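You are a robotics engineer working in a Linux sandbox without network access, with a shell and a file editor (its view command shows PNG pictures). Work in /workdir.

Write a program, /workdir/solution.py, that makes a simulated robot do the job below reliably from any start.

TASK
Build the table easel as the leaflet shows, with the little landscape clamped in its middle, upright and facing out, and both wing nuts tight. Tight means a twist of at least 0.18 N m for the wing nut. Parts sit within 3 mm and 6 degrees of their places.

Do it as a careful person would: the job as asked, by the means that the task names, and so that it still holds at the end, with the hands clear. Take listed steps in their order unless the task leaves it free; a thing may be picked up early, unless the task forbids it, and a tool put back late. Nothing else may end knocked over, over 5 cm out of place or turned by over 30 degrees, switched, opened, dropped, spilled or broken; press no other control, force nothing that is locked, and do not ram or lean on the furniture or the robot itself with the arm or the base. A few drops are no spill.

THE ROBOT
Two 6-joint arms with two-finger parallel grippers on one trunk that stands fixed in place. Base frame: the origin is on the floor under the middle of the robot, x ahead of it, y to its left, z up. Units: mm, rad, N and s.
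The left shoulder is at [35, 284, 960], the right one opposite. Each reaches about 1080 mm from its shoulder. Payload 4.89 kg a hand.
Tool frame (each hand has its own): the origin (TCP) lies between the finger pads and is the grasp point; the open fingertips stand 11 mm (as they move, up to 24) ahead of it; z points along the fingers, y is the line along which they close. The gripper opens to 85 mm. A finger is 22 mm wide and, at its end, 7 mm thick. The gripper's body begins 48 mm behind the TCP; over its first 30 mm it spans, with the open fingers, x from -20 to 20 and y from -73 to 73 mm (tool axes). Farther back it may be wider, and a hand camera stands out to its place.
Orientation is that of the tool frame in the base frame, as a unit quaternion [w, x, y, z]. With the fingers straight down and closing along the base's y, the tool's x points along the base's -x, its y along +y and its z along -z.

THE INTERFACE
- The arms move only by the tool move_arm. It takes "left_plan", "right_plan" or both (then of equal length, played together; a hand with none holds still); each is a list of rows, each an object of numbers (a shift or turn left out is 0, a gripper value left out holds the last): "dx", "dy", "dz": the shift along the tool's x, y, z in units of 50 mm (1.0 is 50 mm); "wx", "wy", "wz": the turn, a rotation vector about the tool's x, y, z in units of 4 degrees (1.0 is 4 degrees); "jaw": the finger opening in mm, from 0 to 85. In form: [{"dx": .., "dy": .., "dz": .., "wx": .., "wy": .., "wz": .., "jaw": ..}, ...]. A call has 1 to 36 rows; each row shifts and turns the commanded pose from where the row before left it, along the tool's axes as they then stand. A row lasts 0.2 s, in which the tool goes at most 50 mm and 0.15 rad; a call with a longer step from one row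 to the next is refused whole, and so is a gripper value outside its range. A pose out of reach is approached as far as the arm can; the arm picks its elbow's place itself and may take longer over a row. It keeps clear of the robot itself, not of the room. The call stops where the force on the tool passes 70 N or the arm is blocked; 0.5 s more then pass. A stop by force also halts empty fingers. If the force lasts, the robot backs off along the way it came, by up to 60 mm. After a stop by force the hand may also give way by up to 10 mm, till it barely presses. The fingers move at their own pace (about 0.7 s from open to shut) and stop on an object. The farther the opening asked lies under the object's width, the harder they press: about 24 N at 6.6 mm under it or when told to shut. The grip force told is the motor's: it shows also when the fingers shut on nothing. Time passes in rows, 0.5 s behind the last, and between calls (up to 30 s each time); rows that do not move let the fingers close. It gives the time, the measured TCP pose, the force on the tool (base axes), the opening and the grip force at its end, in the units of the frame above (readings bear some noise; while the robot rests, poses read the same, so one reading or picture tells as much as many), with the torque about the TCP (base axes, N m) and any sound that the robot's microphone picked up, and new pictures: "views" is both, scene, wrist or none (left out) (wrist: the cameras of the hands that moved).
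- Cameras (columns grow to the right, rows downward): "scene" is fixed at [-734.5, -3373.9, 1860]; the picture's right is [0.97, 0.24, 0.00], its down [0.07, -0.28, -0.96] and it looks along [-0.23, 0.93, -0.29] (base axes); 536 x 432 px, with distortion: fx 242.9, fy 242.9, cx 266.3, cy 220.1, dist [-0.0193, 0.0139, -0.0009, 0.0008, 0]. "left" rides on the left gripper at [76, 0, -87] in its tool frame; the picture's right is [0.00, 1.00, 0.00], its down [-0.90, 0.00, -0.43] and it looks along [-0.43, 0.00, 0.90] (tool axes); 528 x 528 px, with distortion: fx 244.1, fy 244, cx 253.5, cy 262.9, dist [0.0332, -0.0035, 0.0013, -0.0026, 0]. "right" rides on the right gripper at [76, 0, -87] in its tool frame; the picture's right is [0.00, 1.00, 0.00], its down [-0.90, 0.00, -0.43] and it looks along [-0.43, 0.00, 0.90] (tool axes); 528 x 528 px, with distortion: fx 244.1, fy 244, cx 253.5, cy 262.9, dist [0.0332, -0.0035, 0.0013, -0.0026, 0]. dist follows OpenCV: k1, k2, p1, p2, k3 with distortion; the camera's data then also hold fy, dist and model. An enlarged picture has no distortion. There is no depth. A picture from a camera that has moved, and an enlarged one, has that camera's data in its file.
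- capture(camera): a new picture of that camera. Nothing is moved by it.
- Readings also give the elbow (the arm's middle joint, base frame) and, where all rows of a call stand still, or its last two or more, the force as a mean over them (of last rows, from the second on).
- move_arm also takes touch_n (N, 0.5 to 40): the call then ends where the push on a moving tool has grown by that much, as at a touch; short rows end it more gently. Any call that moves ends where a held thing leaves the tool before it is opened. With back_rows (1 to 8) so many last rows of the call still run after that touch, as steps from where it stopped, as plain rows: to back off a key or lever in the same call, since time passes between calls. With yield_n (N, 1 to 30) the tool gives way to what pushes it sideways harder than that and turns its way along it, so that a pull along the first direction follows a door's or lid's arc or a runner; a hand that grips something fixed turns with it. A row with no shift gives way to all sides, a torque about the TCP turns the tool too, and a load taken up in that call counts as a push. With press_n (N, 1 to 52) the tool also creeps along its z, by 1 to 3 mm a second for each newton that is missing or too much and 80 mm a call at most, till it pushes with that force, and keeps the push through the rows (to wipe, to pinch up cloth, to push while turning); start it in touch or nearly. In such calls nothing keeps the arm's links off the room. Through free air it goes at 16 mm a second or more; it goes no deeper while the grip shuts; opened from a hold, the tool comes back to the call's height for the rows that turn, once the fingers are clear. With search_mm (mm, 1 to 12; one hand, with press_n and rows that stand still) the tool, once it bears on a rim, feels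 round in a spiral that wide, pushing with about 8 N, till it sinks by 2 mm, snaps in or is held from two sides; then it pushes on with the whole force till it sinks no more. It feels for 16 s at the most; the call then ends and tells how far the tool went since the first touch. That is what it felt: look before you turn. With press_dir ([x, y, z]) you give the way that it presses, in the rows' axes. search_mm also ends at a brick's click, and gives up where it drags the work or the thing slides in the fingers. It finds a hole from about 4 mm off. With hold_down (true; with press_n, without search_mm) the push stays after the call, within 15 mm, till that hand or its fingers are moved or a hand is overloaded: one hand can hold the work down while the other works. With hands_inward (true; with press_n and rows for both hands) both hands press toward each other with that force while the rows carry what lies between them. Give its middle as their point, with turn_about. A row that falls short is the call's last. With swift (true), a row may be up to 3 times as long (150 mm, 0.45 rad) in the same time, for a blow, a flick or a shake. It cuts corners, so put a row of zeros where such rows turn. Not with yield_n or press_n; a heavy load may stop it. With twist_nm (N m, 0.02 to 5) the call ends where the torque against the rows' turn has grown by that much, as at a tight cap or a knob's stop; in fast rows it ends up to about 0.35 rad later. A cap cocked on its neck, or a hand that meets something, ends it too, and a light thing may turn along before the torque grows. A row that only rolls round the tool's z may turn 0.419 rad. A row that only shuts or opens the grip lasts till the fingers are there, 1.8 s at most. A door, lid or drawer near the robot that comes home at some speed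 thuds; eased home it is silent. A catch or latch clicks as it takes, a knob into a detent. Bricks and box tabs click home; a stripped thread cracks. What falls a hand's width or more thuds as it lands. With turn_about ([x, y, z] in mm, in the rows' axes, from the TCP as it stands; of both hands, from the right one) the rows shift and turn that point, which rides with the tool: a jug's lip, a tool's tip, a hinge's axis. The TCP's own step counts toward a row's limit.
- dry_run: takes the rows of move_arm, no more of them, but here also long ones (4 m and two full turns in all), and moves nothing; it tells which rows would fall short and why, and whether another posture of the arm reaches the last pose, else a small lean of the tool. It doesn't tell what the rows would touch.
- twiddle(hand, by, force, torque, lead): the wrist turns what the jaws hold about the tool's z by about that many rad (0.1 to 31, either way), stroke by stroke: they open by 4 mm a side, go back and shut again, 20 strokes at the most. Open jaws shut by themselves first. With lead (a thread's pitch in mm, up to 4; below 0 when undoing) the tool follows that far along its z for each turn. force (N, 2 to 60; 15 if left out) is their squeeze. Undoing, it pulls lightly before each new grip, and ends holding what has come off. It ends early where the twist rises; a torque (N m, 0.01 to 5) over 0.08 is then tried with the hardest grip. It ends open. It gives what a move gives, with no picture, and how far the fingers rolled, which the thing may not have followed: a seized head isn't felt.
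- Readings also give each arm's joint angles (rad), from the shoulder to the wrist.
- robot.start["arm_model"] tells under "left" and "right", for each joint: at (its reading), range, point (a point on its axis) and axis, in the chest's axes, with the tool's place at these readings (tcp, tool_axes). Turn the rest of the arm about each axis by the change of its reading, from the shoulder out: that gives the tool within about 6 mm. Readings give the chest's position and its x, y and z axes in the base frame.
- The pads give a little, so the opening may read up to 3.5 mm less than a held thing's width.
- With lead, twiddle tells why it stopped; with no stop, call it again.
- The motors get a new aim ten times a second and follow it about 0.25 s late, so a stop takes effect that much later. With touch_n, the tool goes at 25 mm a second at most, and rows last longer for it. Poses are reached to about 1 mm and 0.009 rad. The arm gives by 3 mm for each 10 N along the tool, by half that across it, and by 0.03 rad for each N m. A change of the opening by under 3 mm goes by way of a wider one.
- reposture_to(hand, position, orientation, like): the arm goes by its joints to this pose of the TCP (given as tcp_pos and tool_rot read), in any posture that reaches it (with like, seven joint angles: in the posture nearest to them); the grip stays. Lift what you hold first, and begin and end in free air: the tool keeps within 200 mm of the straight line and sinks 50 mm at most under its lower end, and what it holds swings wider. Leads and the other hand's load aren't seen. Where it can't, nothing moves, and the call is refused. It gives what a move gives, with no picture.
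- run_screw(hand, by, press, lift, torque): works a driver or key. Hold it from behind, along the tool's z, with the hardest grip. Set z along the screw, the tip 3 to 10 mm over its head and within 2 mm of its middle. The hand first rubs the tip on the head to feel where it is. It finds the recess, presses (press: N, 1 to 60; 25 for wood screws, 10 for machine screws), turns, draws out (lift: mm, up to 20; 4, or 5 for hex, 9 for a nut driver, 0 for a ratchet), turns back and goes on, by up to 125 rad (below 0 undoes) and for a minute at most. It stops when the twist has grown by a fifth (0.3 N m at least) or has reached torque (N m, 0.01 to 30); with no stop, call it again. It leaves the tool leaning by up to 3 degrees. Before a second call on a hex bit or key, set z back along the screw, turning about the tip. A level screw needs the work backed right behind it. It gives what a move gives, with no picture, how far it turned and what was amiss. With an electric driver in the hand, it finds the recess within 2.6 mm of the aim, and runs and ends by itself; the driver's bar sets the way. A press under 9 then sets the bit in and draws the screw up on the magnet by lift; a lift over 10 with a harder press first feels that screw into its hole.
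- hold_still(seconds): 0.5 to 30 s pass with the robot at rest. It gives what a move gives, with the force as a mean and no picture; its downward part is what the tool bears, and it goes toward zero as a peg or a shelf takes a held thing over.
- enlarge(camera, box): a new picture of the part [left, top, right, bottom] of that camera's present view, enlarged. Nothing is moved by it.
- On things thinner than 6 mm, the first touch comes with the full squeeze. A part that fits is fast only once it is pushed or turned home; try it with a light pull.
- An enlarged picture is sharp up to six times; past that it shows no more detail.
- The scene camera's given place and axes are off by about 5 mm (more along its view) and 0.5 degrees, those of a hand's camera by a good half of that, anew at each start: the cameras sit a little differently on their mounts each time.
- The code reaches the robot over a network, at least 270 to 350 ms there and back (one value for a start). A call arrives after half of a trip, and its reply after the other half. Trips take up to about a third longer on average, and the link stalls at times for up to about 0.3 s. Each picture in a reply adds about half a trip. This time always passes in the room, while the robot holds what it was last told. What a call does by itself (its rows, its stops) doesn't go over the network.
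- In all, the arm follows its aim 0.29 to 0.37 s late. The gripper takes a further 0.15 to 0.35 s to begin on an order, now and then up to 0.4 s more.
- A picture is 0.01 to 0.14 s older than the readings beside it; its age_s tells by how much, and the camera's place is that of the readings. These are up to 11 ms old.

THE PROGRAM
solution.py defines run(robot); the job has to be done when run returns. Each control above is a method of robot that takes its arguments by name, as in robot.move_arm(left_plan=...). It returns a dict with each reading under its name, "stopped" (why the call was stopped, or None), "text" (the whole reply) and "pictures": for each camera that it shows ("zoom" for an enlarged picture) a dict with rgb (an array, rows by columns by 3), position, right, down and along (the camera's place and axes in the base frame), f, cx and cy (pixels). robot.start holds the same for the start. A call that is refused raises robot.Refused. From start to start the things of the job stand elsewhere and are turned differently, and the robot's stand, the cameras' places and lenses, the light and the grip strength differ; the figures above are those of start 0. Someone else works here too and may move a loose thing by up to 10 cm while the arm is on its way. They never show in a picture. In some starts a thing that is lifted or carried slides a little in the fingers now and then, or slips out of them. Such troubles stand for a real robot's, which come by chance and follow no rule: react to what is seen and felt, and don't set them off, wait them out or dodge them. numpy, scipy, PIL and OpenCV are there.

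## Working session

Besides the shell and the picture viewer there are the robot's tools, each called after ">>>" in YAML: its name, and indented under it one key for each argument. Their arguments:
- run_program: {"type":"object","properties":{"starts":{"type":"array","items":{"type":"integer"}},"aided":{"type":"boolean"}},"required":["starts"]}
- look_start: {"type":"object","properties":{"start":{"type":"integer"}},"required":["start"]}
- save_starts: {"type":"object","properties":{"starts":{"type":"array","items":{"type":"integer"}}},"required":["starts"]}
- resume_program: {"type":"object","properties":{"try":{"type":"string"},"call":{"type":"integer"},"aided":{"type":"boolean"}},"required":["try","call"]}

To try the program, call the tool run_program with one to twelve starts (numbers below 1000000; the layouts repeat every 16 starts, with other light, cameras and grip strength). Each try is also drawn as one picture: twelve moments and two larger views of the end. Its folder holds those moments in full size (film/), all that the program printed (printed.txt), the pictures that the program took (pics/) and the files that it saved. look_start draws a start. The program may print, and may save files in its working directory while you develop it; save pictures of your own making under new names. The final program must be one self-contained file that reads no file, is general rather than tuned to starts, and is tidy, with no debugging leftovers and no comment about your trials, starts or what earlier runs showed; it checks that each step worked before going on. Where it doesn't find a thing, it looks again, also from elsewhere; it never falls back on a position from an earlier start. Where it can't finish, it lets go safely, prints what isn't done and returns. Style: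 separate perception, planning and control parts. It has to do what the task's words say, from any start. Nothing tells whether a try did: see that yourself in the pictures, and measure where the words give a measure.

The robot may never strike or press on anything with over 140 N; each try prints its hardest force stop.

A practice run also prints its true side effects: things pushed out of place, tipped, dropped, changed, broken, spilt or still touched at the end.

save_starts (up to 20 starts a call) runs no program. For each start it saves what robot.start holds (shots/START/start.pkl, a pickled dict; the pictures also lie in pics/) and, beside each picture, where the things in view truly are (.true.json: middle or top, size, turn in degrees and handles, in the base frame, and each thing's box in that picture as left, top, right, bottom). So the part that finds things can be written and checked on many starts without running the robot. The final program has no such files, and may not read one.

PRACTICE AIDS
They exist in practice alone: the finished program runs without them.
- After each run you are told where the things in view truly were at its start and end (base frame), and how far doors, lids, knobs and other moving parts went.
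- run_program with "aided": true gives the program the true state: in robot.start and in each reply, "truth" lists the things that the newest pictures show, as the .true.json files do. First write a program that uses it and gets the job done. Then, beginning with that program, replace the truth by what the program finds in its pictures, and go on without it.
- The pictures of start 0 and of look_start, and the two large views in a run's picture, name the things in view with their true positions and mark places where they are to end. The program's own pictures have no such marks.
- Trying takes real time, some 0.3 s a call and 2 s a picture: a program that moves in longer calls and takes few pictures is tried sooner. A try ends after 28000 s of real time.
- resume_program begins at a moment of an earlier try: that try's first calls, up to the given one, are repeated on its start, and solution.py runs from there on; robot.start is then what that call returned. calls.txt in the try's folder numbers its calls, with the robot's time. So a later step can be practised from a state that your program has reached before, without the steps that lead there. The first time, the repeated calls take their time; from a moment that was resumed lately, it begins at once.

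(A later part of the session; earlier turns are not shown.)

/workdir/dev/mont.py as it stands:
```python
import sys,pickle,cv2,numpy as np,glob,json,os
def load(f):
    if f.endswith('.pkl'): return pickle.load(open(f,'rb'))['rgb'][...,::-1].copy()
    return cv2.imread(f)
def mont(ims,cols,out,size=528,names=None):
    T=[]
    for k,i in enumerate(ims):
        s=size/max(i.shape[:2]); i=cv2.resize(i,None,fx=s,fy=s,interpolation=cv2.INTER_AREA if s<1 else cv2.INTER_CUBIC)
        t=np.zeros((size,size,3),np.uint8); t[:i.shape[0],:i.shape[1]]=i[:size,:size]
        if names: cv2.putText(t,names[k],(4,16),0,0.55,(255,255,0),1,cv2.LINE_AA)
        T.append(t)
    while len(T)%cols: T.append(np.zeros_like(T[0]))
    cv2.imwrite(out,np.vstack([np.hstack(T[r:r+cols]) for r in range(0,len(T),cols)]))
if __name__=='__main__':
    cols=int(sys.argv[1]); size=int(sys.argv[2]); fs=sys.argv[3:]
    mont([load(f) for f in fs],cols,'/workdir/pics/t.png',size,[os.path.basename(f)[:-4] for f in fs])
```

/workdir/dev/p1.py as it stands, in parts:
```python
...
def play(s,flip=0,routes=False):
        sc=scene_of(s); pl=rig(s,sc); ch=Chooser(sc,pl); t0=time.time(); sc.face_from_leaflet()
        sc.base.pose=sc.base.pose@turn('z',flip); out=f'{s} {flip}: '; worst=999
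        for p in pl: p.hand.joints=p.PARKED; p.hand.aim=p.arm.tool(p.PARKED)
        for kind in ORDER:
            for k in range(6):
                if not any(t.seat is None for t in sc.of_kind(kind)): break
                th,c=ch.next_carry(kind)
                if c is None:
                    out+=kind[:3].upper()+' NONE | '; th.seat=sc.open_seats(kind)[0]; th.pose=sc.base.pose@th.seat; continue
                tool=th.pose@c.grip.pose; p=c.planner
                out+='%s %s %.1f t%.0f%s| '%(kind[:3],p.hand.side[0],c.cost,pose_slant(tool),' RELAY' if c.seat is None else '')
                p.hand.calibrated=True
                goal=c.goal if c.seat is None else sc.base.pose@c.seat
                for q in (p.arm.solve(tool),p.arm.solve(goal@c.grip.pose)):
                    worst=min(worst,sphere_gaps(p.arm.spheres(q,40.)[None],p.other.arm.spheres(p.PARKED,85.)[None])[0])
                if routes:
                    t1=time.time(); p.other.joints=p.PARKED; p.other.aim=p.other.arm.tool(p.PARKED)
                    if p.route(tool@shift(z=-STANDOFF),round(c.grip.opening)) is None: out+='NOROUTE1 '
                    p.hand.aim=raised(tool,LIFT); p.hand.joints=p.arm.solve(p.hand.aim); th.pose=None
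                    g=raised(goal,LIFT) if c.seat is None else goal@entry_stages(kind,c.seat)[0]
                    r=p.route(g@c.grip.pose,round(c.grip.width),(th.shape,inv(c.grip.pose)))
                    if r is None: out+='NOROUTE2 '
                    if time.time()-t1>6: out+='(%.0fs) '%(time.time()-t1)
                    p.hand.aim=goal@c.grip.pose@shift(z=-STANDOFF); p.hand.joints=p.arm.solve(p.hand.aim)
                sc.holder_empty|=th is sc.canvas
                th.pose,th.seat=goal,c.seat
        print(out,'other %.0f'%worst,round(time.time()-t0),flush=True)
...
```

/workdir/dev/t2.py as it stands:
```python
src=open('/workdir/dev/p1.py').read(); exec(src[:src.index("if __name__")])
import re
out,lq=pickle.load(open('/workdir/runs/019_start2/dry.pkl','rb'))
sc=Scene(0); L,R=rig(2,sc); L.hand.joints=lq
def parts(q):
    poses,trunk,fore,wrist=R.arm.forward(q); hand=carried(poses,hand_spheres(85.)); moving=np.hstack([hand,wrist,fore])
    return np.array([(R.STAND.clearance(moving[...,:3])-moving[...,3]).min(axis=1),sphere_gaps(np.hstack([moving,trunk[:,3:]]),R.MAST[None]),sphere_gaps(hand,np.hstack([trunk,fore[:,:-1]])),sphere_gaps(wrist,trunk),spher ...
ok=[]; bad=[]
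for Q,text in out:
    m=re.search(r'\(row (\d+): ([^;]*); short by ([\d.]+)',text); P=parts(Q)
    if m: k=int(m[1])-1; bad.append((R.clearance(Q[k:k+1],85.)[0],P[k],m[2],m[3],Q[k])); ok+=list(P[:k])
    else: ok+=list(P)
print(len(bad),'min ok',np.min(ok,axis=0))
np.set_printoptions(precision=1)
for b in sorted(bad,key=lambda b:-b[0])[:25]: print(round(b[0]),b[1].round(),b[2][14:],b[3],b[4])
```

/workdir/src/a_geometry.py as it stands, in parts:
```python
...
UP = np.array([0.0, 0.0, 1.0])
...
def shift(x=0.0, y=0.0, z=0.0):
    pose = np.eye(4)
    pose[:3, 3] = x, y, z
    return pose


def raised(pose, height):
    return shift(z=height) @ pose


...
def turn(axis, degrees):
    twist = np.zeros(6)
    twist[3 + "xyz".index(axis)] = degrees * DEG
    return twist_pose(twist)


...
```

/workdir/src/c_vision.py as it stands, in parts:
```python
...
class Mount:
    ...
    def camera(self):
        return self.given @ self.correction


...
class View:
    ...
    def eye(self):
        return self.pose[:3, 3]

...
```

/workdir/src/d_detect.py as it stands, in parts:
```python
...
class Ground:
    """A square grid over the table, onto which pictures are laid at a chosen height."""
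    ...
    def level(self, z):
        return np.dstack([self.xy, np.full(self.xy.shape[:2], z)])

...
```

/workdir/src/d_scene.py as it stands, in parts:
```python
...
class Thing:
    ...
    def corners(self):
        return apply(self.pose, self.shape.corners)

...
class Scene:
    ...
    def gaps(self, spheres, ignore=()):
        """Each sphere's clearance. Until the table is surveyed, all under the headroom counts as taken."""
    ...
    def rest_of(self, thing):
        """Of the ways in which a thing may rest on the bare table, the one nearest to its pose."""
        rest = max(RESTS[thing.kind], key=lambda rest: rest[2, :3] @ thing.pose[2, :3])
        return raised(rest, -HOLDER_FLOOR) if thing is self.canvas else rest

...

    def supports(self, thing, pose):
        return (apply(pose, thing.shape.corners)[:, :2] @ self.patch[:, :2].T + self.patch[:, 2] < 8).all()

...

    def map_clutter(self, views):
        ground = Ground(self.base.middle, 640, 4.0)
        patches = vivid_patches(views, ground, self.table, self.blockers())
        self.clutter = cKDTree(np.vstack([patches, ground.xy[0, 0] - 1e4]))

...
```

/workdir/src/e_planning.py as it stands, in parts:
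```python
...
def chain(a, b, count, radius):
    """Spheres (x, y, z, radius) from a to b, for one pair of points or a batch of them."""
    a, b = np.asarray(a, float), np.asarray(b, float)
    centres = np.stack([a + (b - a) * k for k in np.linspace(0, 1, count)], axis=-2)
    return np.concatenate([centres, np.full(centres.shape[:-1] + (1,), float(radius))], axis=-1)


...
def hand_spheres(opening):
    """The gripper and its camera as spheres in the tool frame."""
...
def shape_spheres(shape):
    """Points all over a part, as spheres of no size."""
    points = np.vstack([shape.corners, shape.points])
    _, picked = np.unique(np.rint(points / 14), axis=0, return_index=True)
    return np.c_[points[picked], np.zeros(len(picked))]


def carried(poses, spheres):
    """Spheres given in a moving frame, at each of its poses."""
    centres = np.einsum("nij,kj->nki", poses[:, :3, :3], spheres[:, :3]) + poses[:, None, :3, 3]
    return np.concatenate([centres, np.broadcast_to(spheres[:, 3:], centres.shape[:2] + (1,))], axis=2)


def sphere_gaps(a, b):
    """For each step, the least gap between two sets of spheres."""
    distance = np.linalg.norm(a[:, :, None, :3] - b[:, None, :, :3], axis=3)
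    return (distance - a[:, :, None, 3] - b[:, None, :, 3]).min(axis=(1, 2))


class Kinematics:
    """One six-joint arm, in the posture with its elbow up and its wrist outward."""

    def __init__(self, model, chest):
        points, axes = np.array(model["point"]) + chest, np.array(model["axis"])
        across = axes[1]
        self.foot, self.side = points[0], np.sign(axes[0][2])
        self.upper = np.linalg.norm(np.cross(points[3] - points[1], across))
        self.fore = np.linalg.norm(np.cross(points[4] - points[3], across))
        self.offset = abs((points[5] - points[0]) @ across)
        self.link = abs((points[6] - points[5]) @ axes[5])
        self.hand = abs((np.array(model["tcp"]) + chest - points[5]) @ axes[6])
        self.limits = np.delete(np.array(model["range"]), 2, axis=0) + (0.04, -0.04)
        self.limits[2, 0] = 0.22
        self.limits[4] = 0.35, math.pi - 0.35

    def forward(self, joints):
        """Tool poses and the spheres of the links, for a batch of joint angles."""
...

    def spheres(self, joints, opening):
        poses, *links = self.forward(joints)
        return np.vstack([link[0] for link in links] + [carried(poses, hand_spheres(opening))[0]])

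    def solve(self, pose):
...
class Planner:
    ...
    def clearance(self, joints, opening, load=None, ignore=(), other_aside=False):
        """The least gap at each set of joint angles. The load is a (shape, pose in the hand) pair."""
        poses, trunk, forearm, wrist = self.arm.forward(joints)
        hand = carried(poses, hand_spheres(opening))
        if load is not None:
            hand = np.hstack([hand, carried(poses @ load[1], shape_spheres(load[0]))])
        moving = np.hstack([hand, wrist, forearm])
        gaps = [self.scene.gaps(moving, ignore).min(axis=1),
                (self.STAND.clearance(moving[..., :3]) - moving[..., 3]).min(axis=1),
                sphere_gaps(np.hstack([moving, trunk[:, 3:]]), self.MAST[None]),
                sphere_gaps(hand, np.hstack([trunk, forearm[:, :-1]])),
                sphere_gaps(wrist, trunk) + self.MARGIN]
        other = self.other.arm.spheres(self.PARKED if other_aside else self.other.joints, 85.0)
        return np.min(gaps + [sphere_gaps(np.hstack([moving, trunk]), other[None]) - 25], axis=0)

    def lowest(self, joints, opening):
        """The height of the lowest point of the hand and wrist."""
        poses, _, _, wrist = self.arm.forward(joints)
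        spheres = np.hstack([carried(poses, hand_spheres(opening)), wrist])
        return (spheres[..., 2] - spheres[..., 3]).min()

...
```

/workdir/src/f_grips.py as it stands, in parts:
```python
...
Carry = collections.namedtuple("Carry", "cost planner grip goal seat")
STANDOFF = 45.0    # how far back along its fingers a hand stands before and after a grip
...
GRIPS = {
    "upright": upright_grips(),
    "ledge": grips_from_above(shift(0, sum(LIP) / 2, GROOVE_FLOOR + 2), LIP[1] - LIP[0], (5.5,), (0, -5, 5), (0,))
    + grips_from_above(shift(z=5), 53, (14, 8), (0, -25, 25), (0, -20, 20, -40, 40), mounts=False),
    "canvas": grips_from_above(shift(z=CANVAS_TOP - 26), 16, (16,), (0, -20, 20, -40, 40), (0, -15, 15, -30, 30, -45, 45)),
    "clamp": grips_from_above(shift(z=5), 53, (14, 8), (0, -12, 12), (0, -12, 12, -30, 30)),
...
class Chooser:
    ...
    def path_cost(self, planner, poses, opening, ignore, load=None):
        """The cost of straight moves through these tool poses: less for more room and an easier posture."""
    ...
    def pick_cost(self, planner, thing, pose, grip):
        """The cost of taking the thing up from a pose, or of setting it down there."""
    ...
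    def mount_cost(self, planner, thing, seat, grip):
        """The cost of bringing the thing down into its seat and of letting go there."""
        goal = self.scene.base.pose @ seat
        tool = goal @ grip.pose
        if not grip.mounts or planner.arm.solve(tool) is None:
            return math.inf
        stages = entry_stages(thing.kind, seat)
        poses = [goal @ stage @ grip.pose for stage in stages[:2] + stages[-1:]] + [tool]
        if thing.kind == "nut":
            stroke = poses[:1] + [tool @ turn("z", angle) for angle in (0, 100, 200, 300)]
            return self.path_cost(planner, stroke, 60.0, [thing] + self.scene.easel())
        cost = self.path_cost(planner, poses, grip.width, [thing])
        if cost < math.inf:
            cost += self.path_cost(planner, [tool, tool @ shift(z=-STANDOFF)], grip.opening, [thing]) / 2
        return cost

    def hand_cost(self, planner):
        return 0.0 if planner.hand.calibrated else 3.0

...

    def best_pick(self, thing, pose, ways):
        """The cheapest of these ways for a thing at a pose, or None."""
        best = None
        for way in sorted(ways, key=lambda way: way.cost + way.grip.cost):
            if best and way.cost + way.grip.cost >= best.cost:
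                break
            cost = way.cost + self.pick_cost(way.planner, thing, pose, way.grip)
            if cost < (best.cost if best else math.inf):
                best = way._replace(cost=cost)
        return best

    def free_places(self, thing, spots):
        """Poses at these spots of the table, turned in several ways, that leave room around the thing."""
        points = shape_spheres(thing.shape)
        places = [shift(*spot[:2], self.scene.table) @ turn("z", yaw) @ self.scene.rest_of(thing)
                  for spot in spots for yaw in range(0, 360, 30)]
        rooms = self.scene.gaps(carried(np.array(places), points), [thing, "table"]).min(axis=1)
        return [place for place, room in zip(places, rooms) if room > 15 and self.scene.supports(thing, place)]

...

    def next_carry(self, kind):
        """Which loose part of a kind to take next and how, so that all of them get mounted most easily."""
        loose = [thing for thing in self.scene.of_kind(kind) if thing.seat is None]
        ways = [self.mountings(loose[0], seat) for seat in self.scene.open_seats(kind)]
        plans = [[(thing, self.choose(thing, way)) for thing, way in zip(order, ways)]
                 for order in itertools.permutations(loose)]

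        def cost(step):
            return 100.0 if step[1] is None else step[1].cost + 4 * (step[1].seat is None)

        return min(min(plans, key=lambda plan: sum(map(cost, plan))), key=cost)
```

```bash
cd /workdir && export OMP_NUM_THREADS=1 && python3 - <<'EOF'
s=open('src/e_planning.py').read()
s=s.replace('''        self.limits[2, 0] = 0.22
        self.limits[4] = 0.35, math.pi - 0.35
''','''        self.limits[2] = 0.22, 2.76
        self.limits[4] = 0.45, 2.48
''')
old=s[s.index("        moving = np.hstack([hand, wrist, forearm])"):s.index("    def lowest(")]
new='''        moving = np.hstack([hand, wrist, forearm])
        whole = np.hstack([moving, trunk[:, 3:]])
        other = self.other.arm.spheres(self.PARKED if other_aside else self.other.joints, 85.0)
        return np.min([self.scene.gaps(moving, ignore).min(axis=1),
                       (self.STAND.clearance(moving[..., :3]) - moving[..., 3]).min(axis=1),
                       sphere_gaps(whole, self.MAST[None]),
                       sphere_gaps(whole, other[None]) - 25,
                       sphere_gaps(hand, np.hstack([trunk, forearm[:, :-1]])) - 30,
                       sphere_gaps(wrist, trunk) - 20], axis=0)

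'''
s=s.replace(old,new)
old=s[s.index("def sphere_gaps("):s.index("class Kinematics")]
new='''def sphere_gaps(a, b):
    """For each step, the least gap between two sets of spheres."""
    p, q = a[..., :3], b[..., :3].swapaxes(1, 2)
    squares = (p * p).sum(axis=2, keepdims=True) + (q * q).sum(axis=1, keepdims=True) - 2 * p @ q
    return ((np.sqrt(np.abs(squares)) - b[:, None, :, 3]).min(axis=2) - a[..., 3]).min(axis=1)


'''
s=s.replace(old,new)
s=s.replace('''    def spheres(self, joints, opening):
        poses, *links = self.forward(joints)
        return np.vstack([link[0] for link in links] + [carried(poses, hand_spheres(opening))[0]])
''','''    def spheres(self, joints):
        """The whole arm, roughly, with its hand and camera."""
        poses, *links = self.forward(joints)
        hand = np.vstack([chain((0, 0, -20), (0, 0, -140), 3, 70), (82, 0, -100, 25)])
        return np.vstack([link[0] for link in links] + [carried(poses, hand)[0]])
''').replace("self.other.joints, 85.0)","self.other.joints)")
open('src/e_planning.py','w').write(s)

s=open('src/f_grips.py').read()
s=s.replace('''            cost += self.path_cost(planner, [tool, tool @ shift(z=-STANDOFF)], grip.opening, [thing]) / 2
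        return cost
''','''            cost += self.retreat(planner, thing, tool, grip.opening)[0] / 2
        return cost

    def retreat(self, planner, thing, tool, opening):
        """The cost and the end of an open hand's way off a thing: back along its fingers, or else straight up."""
        back, up = tool @ shift(z=-STANDOFF), raised(tool, STANDOFF)
        cost = self.path_cost(planner, [tool, back], opening, [thing])
        return (cost, back) if cost < math.inf else (self.path_cost(planner, [tool, up], opening, [thing]) + 2, up)
''')
old=s[s.index("    def free_places("):s.index("    def next_carry(")]
new='''    def free_places(self, thing, count):
        """Poses on the table that leave room around the thing, as unlike each other as can be."""
        scene, points = self.scene, shape_spheres(thing.shape)[::2]
        turns = np.array([turn("z", yaw) @ scene.rest_of(thing) for yaw in range(0, 360, 10)])
        places = np.vstack([shift(*spot) @ turns for spot in scene.spots(thing)])
        places = places[scene.supports(thing, places)]
        rooms = np.concatenate([scene.gaps(carried(some, points), [thing, "table"]).min(axis=1)
                                for some in np.array_split(places, 1 + len(places) // 500)])
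        places, rooms = places[rooms > 14], np.minimum(rooms[rooms > 14], 45)
        marks = carried(places, np.c_[np.eye(3) * 120, np.zeros(3)]).reshape(-1, 12)
        chosen, apart = [], np.full(len(places), 1e4)
        while len(chosen) < min(count, len(places)):
            chosen.append(np.argmax(apart * rooms))
            apart = np.minimum(apart, np.linalg.norm(marks - marks[chosen[-1]], axis=1))
        return list(places[chosen])

    def relay(self, thing, ways):
        """A move of the thing to a free place on the table from where it can be mounted, or None."""
        picks = [Carry(self.pick_cost(planner, thing, thing.pose, grip) + self.hand_cost(planner), planner, grip, None, None)
                 for planner, grip in itertools.product(self.planners, GRIPS[thing.kind])]
        picks = sorted((pick for pick in picks if pick.cost < math.inf), key=first)[:8]
        drops = [pick._replace(cost=pick.cost - pick.grip.cost) for pick in picks]
        best = None
        for place in self.free_places(thing, 70) if picks else ():
            onward = self.best_pick(thing, place, ways, best.cost - picks[0].cost if best else math.inf)
            way = onward and self.best_pick(thing, place, drops, best.cost - onward.cost if best else math.inf)
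            if way:
                best = way._replace(cost=way.cost + onward.cost, goal=place)
        return best

    def choose(self, thing, ways):
        """The next carry of a thing: into a seat by one of these ways, or else to a better place. Or None."""
        direct = self.best_pick(thing, thing.pose, ways)
        if ways and (direct is None or direct.cost > min(way.cost + way.grip.cost for way in ways) + 8):
            relay = self.relay(thing, ways)
            if relay and (direct is None or relay.cost + 4 < direct.cost):
                return relay
        return direct

'''
s=s.replace(old,new)
old=s[s.index("    def best_pick("):s.index("    def free_places(")]
new='''    def best_pick(self, thing, pose, ways, bound=math.inf):
        """The cheapest of these ways for a thing at a pose, if one costs less than the bound. Or None."""
        best = None
        for way in sorted(ways, key=lambda way: way.cost + way.grip.cost):
            if way.cost + way.grip.cost >= bound:
                break
            cost = way.cost + self.pick_cost(way.planner, thing, pose, way.grip)
            if cost < bound:
                best, bound = way._replace(cost=cost), cost
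        return best

'''
s=s.replace(old,new)
open('src/f_grips.py','w').write(s)

s=open('src/d_scene.py').read()
old=s[s.index("    def supports("):s.index("    def map_clutter(")]
new='''    def within_patch(self, points, margin):
        return (points[..., :2] @ self.patch[:, :2].T + self.patch[:, 2] < -margin).all(axis=-1)

    def supports(self, thing, poses):
        """At which of these poses the middle half of a thing lies over the patch."""
        core = (thing.shape.corners + thing.shape.corners.mean(axis=0)) / 2
        return self.within_patch(np.einsum("nij,kj->nki", poses[:, :3, :3], core) + poses[:, None, :3, 3], 0).all(axis=1)

    def spots(self, thing):
        """Points of the patch with some room around them for a thing."""
        points = Ground(self.base.middle, 500, 22.0).level(self.table).reshape(-1, 3)
        points = points[self.within_patch(points, 10)]
        return points[self.gaps(np.c_[points + 10 * UP, 0 * points[:, 0]], [thing, "table"]) > 20]

'''
s=s.replace(old,new)
open('src/d_scene.py','w').write(s)

s=open('dev/p1.py').read()
s=s.replace("p.arm.spheres(q,40.)","p.arm.spheres(q)").replace("p.PARKED,85.)","p.PARKED)")
open('dev/p1.py','w').write(s)
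EOF
sed -i 's/spheres(lq,85.)/spheres(lq)/' dev/t2.py; sed -i 's/^for b in sorted(bad.*/for b in sorted([b for b in bad if ((b[4]>R.arm.limits[:,0])\&(b[4]<R.arm.limits[:,1])).all()],key=lambda b:-b[0])[:8]: print(round(b[0]),b[1].round(),b[2][14:],b[3],b[4])/' dev/t2.py; python3 dev/t2.py
python3 dev/p1.py - 0 1 4 5 6 7 9  > /tmp/a.txt 2>&1 & python3 dev/p1.py - 2 3 8 11 10 12 13 > /tmp/b.txt 2>&1; wait; cat /tmp/a.txt /tmp/b.txt
```

```text
84 min ok [-13.54 -77.44  12.29  10.52 -16.28]
11 [325.  17.  97. 266.  36.] meet the other arm 3.0 [ 1.2  0.1  1.5  1.5  1.9 -1.4]
4 [  4. 143. 142. 133. 229.] meet the robot's body 3.0 [0.6 0.3 2.4 2.6 1.  1.2]
2 [  2.  18. 107. 124. 206.] meet the robot's body 3.0 [1.2 0.1 2.5 2.4 2.  1.2]
2 [  2. 146. 123. 150. 272.] meet the robot's body 5.0 [0.7 0.2 2.4 2.2 1.7 2.3]
1 [  1. 103. 143. 116. 228.] meet the robot's body 17.0 [ 0.6  0.3  2.5  2.7  0.9 -1.5]
1 [  1.  60.  99.  29. 305.] meet the robot's body 12.0 [1.  0.  2.7 2.7 2.1 1.7]
0 [  0. 143. 123.  77. 287.] meet the robot's body 4.0 [ 0.6  0.4  2.6  3.3  1.2 -0.8]
0 [  0.  10. 129. 214.  97.] meet the robot's body 13.0 [ 1.2  0.3  2.1  2.   1.5 -0.1]
0 0: upr r 0.0 t45| upr r 1.0 t35| led r 5.4 t0| can r 5.1 t15| cla r 0.6 t0| rai r 0.0 t0| nut r 3.2 t12 RELAY| nut r 0.2 t0| nut r 4.1 t25 RELAY| nut r 0.0 t0|  other 245 21
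1 0: upr r 0.8 t35| upr r 2.0 t35| led r 5.4 t0| can r 0.4 t0| cla r 0.6 t0| rai r 0.0 t0| nut r 0.3 t0| nut l 3.0 t0|  other 245 15
4 0: upr r 1.3 t52| upr l 3.0 t45| led l 5.4 t0| can r 3.3 t15| cla r 1.8 t12| rai r 1.2 t0| nut r 0.6 t0| nut r 3.2 t12 RELAY| nut l 0.2 t0|  other 232 13
5 0: upr r 0.0 t45| upr l 3.2 t45| led r 5.4 t0| can r 3.6 t30 RELAY| can r 0.4 t0| cla r 0.6 t0| rai r 0.0 t0| nut r 0.0 t0| nut r 2.1 t25 RELAY| nut l 0.0 t0|  other 281 17
6 0: upr r 1.4 t45| upr r 1.7 t25| led r 5.4 t0| can r 3.3 t15| cla r 0.6 t0| rai r 0.0 t0| nut r 0.6 t0| nut r 1.5 t12 RELAY| nut r 0.5 t0|  other 185 18
7 0: upr r 1.7 t25| upr r 3.3 t25| led r 5.4 t0| can r 6.0 t15| cla r 0.6 t0| rai r 0.0 t0| nut r 0.1 t0| nut r 1.0 t0|  other 247 13
9 0: upr r 0.4 t45| upr r 0.8 t35| led r 5.4 t0| can r 2.9 t30 RELAY| can r 0.4 t0| cla r 1.4 t0| rai r 0.0 t0| nut r 0.0 t0| nut r 0.0 t0|  other 258 15
2 0: upr l 3.9 t52| upr l 4.6 t45 RELAY| upr r 4.2 t52| led l 7.0 t20 RELAY| led r 5.4 t0| can r 0.4 t0| cla r 1.4 t0| rai r 1.2 t15| nut r 0.7 t0| nut r 2.9 t0|  other 48 14
3 0: upr r 1.6 t52| upr r 4.9 t52| led r 9.5 t40 RELAY| led r 5.4 t0| can r 0.4 t0| cla r 0.6 t0| rai r 0.5 t0| nut r 0.0 t0| nut r 0.0 t0|  other 413 9
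8 0: upr r 5.2 t45| upr r 7.7 t25| led r 8.9 t0| can r 0.4 t0| cla r 0.6 t0| rai r 0.0 t0| nut r 0.0 t0| nut r 0.5 t0|  other 407 8
11 0: upr r 2.7 t52| upr r 10.5 t25 RELAY| upr r 7.3 t65| led r 20.7 t40 RELAY| led r 8.5 t0| can r 0.4 t0| cla r 0.6 t0| rai r 0.0 t0| nut r 1.0 t0| nut r 3.8 t0|  other 350 17
10 0: upr r 1.3 t35| upr l 5.2 t52| led r 5.4 t0| can l 4.3 t15 RELAY| can r 0.4 t0| cla r 0.6 t0| rai r 0.0 t0| nut r 0.0 t0| nut r 1.5 t12 RELAY| nut r 0.0 t0|  other 256 19
12 0: upr r 1.7 t25| upr r 2.5 t25| led r 5.4 t0| can l 5.9 t30 RELAY| can r 0.4 t0| cla r 0.6 t0| rai r 0.0 t0| nut r 0.0 t0| nut r 1.4 t12 RELAY| nut l 0.0 t0|  other 250 20
13 0: upr r 1.0 t35| upr r 1.2 t45| led r 5.4 t0| can r 2.9 t30 RELAY| can r 0.4 t0| cla r 0.6 t0| rai r 1.0 t0| nut r 0.0 t0| nut r 1.1 t0|  other 246 14
```

```bash
cd /workdir && ls runs/017_start4/ov_* | tr '\n' ' ' | sed 's/runs.017_start4.//g'; cd runs/017_start4; python3 ../../dev/mont.py 3 470 ov_108_0.jpg ov_108_1.jpg ov_130_0.jpg ov_147_0.jpg ov_147_1.jpg $(ls ov_0[89]*_0.jpg | sed -n 3p)
```

```text
ov_032_0.jpg ov_039_0.jpg ov_039_1.jpg ov_047_0.jpg ov_065_0.jpg ov_072_0.jpg ov_072_1.jpg ov_080_0.jpg ov_082_0.jpg ov_089_0.jpg ov_089_1.jpg ov_098_0.jpg ov_101_0.jpg ov_108_0.jpg ov_108_1.jpg ov_113_0.jpg ov_113_1.jpg ov_121_0.jpg ov_123_0.jpg ov_130_0.jpg ov_130_1.jpg ov_138_0.jpg ov_140_0.jpg ov_147_0.jpg ov_147_1.jpg ov_155_0.jpg ov_157_0.jpg ov_166_0.jpg ov_166_1.jpg ov_218_0.jpg ov_225_0.jpg ov_232_0.jpg ov_240_0.jpg ov_240_1.jpg 
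```

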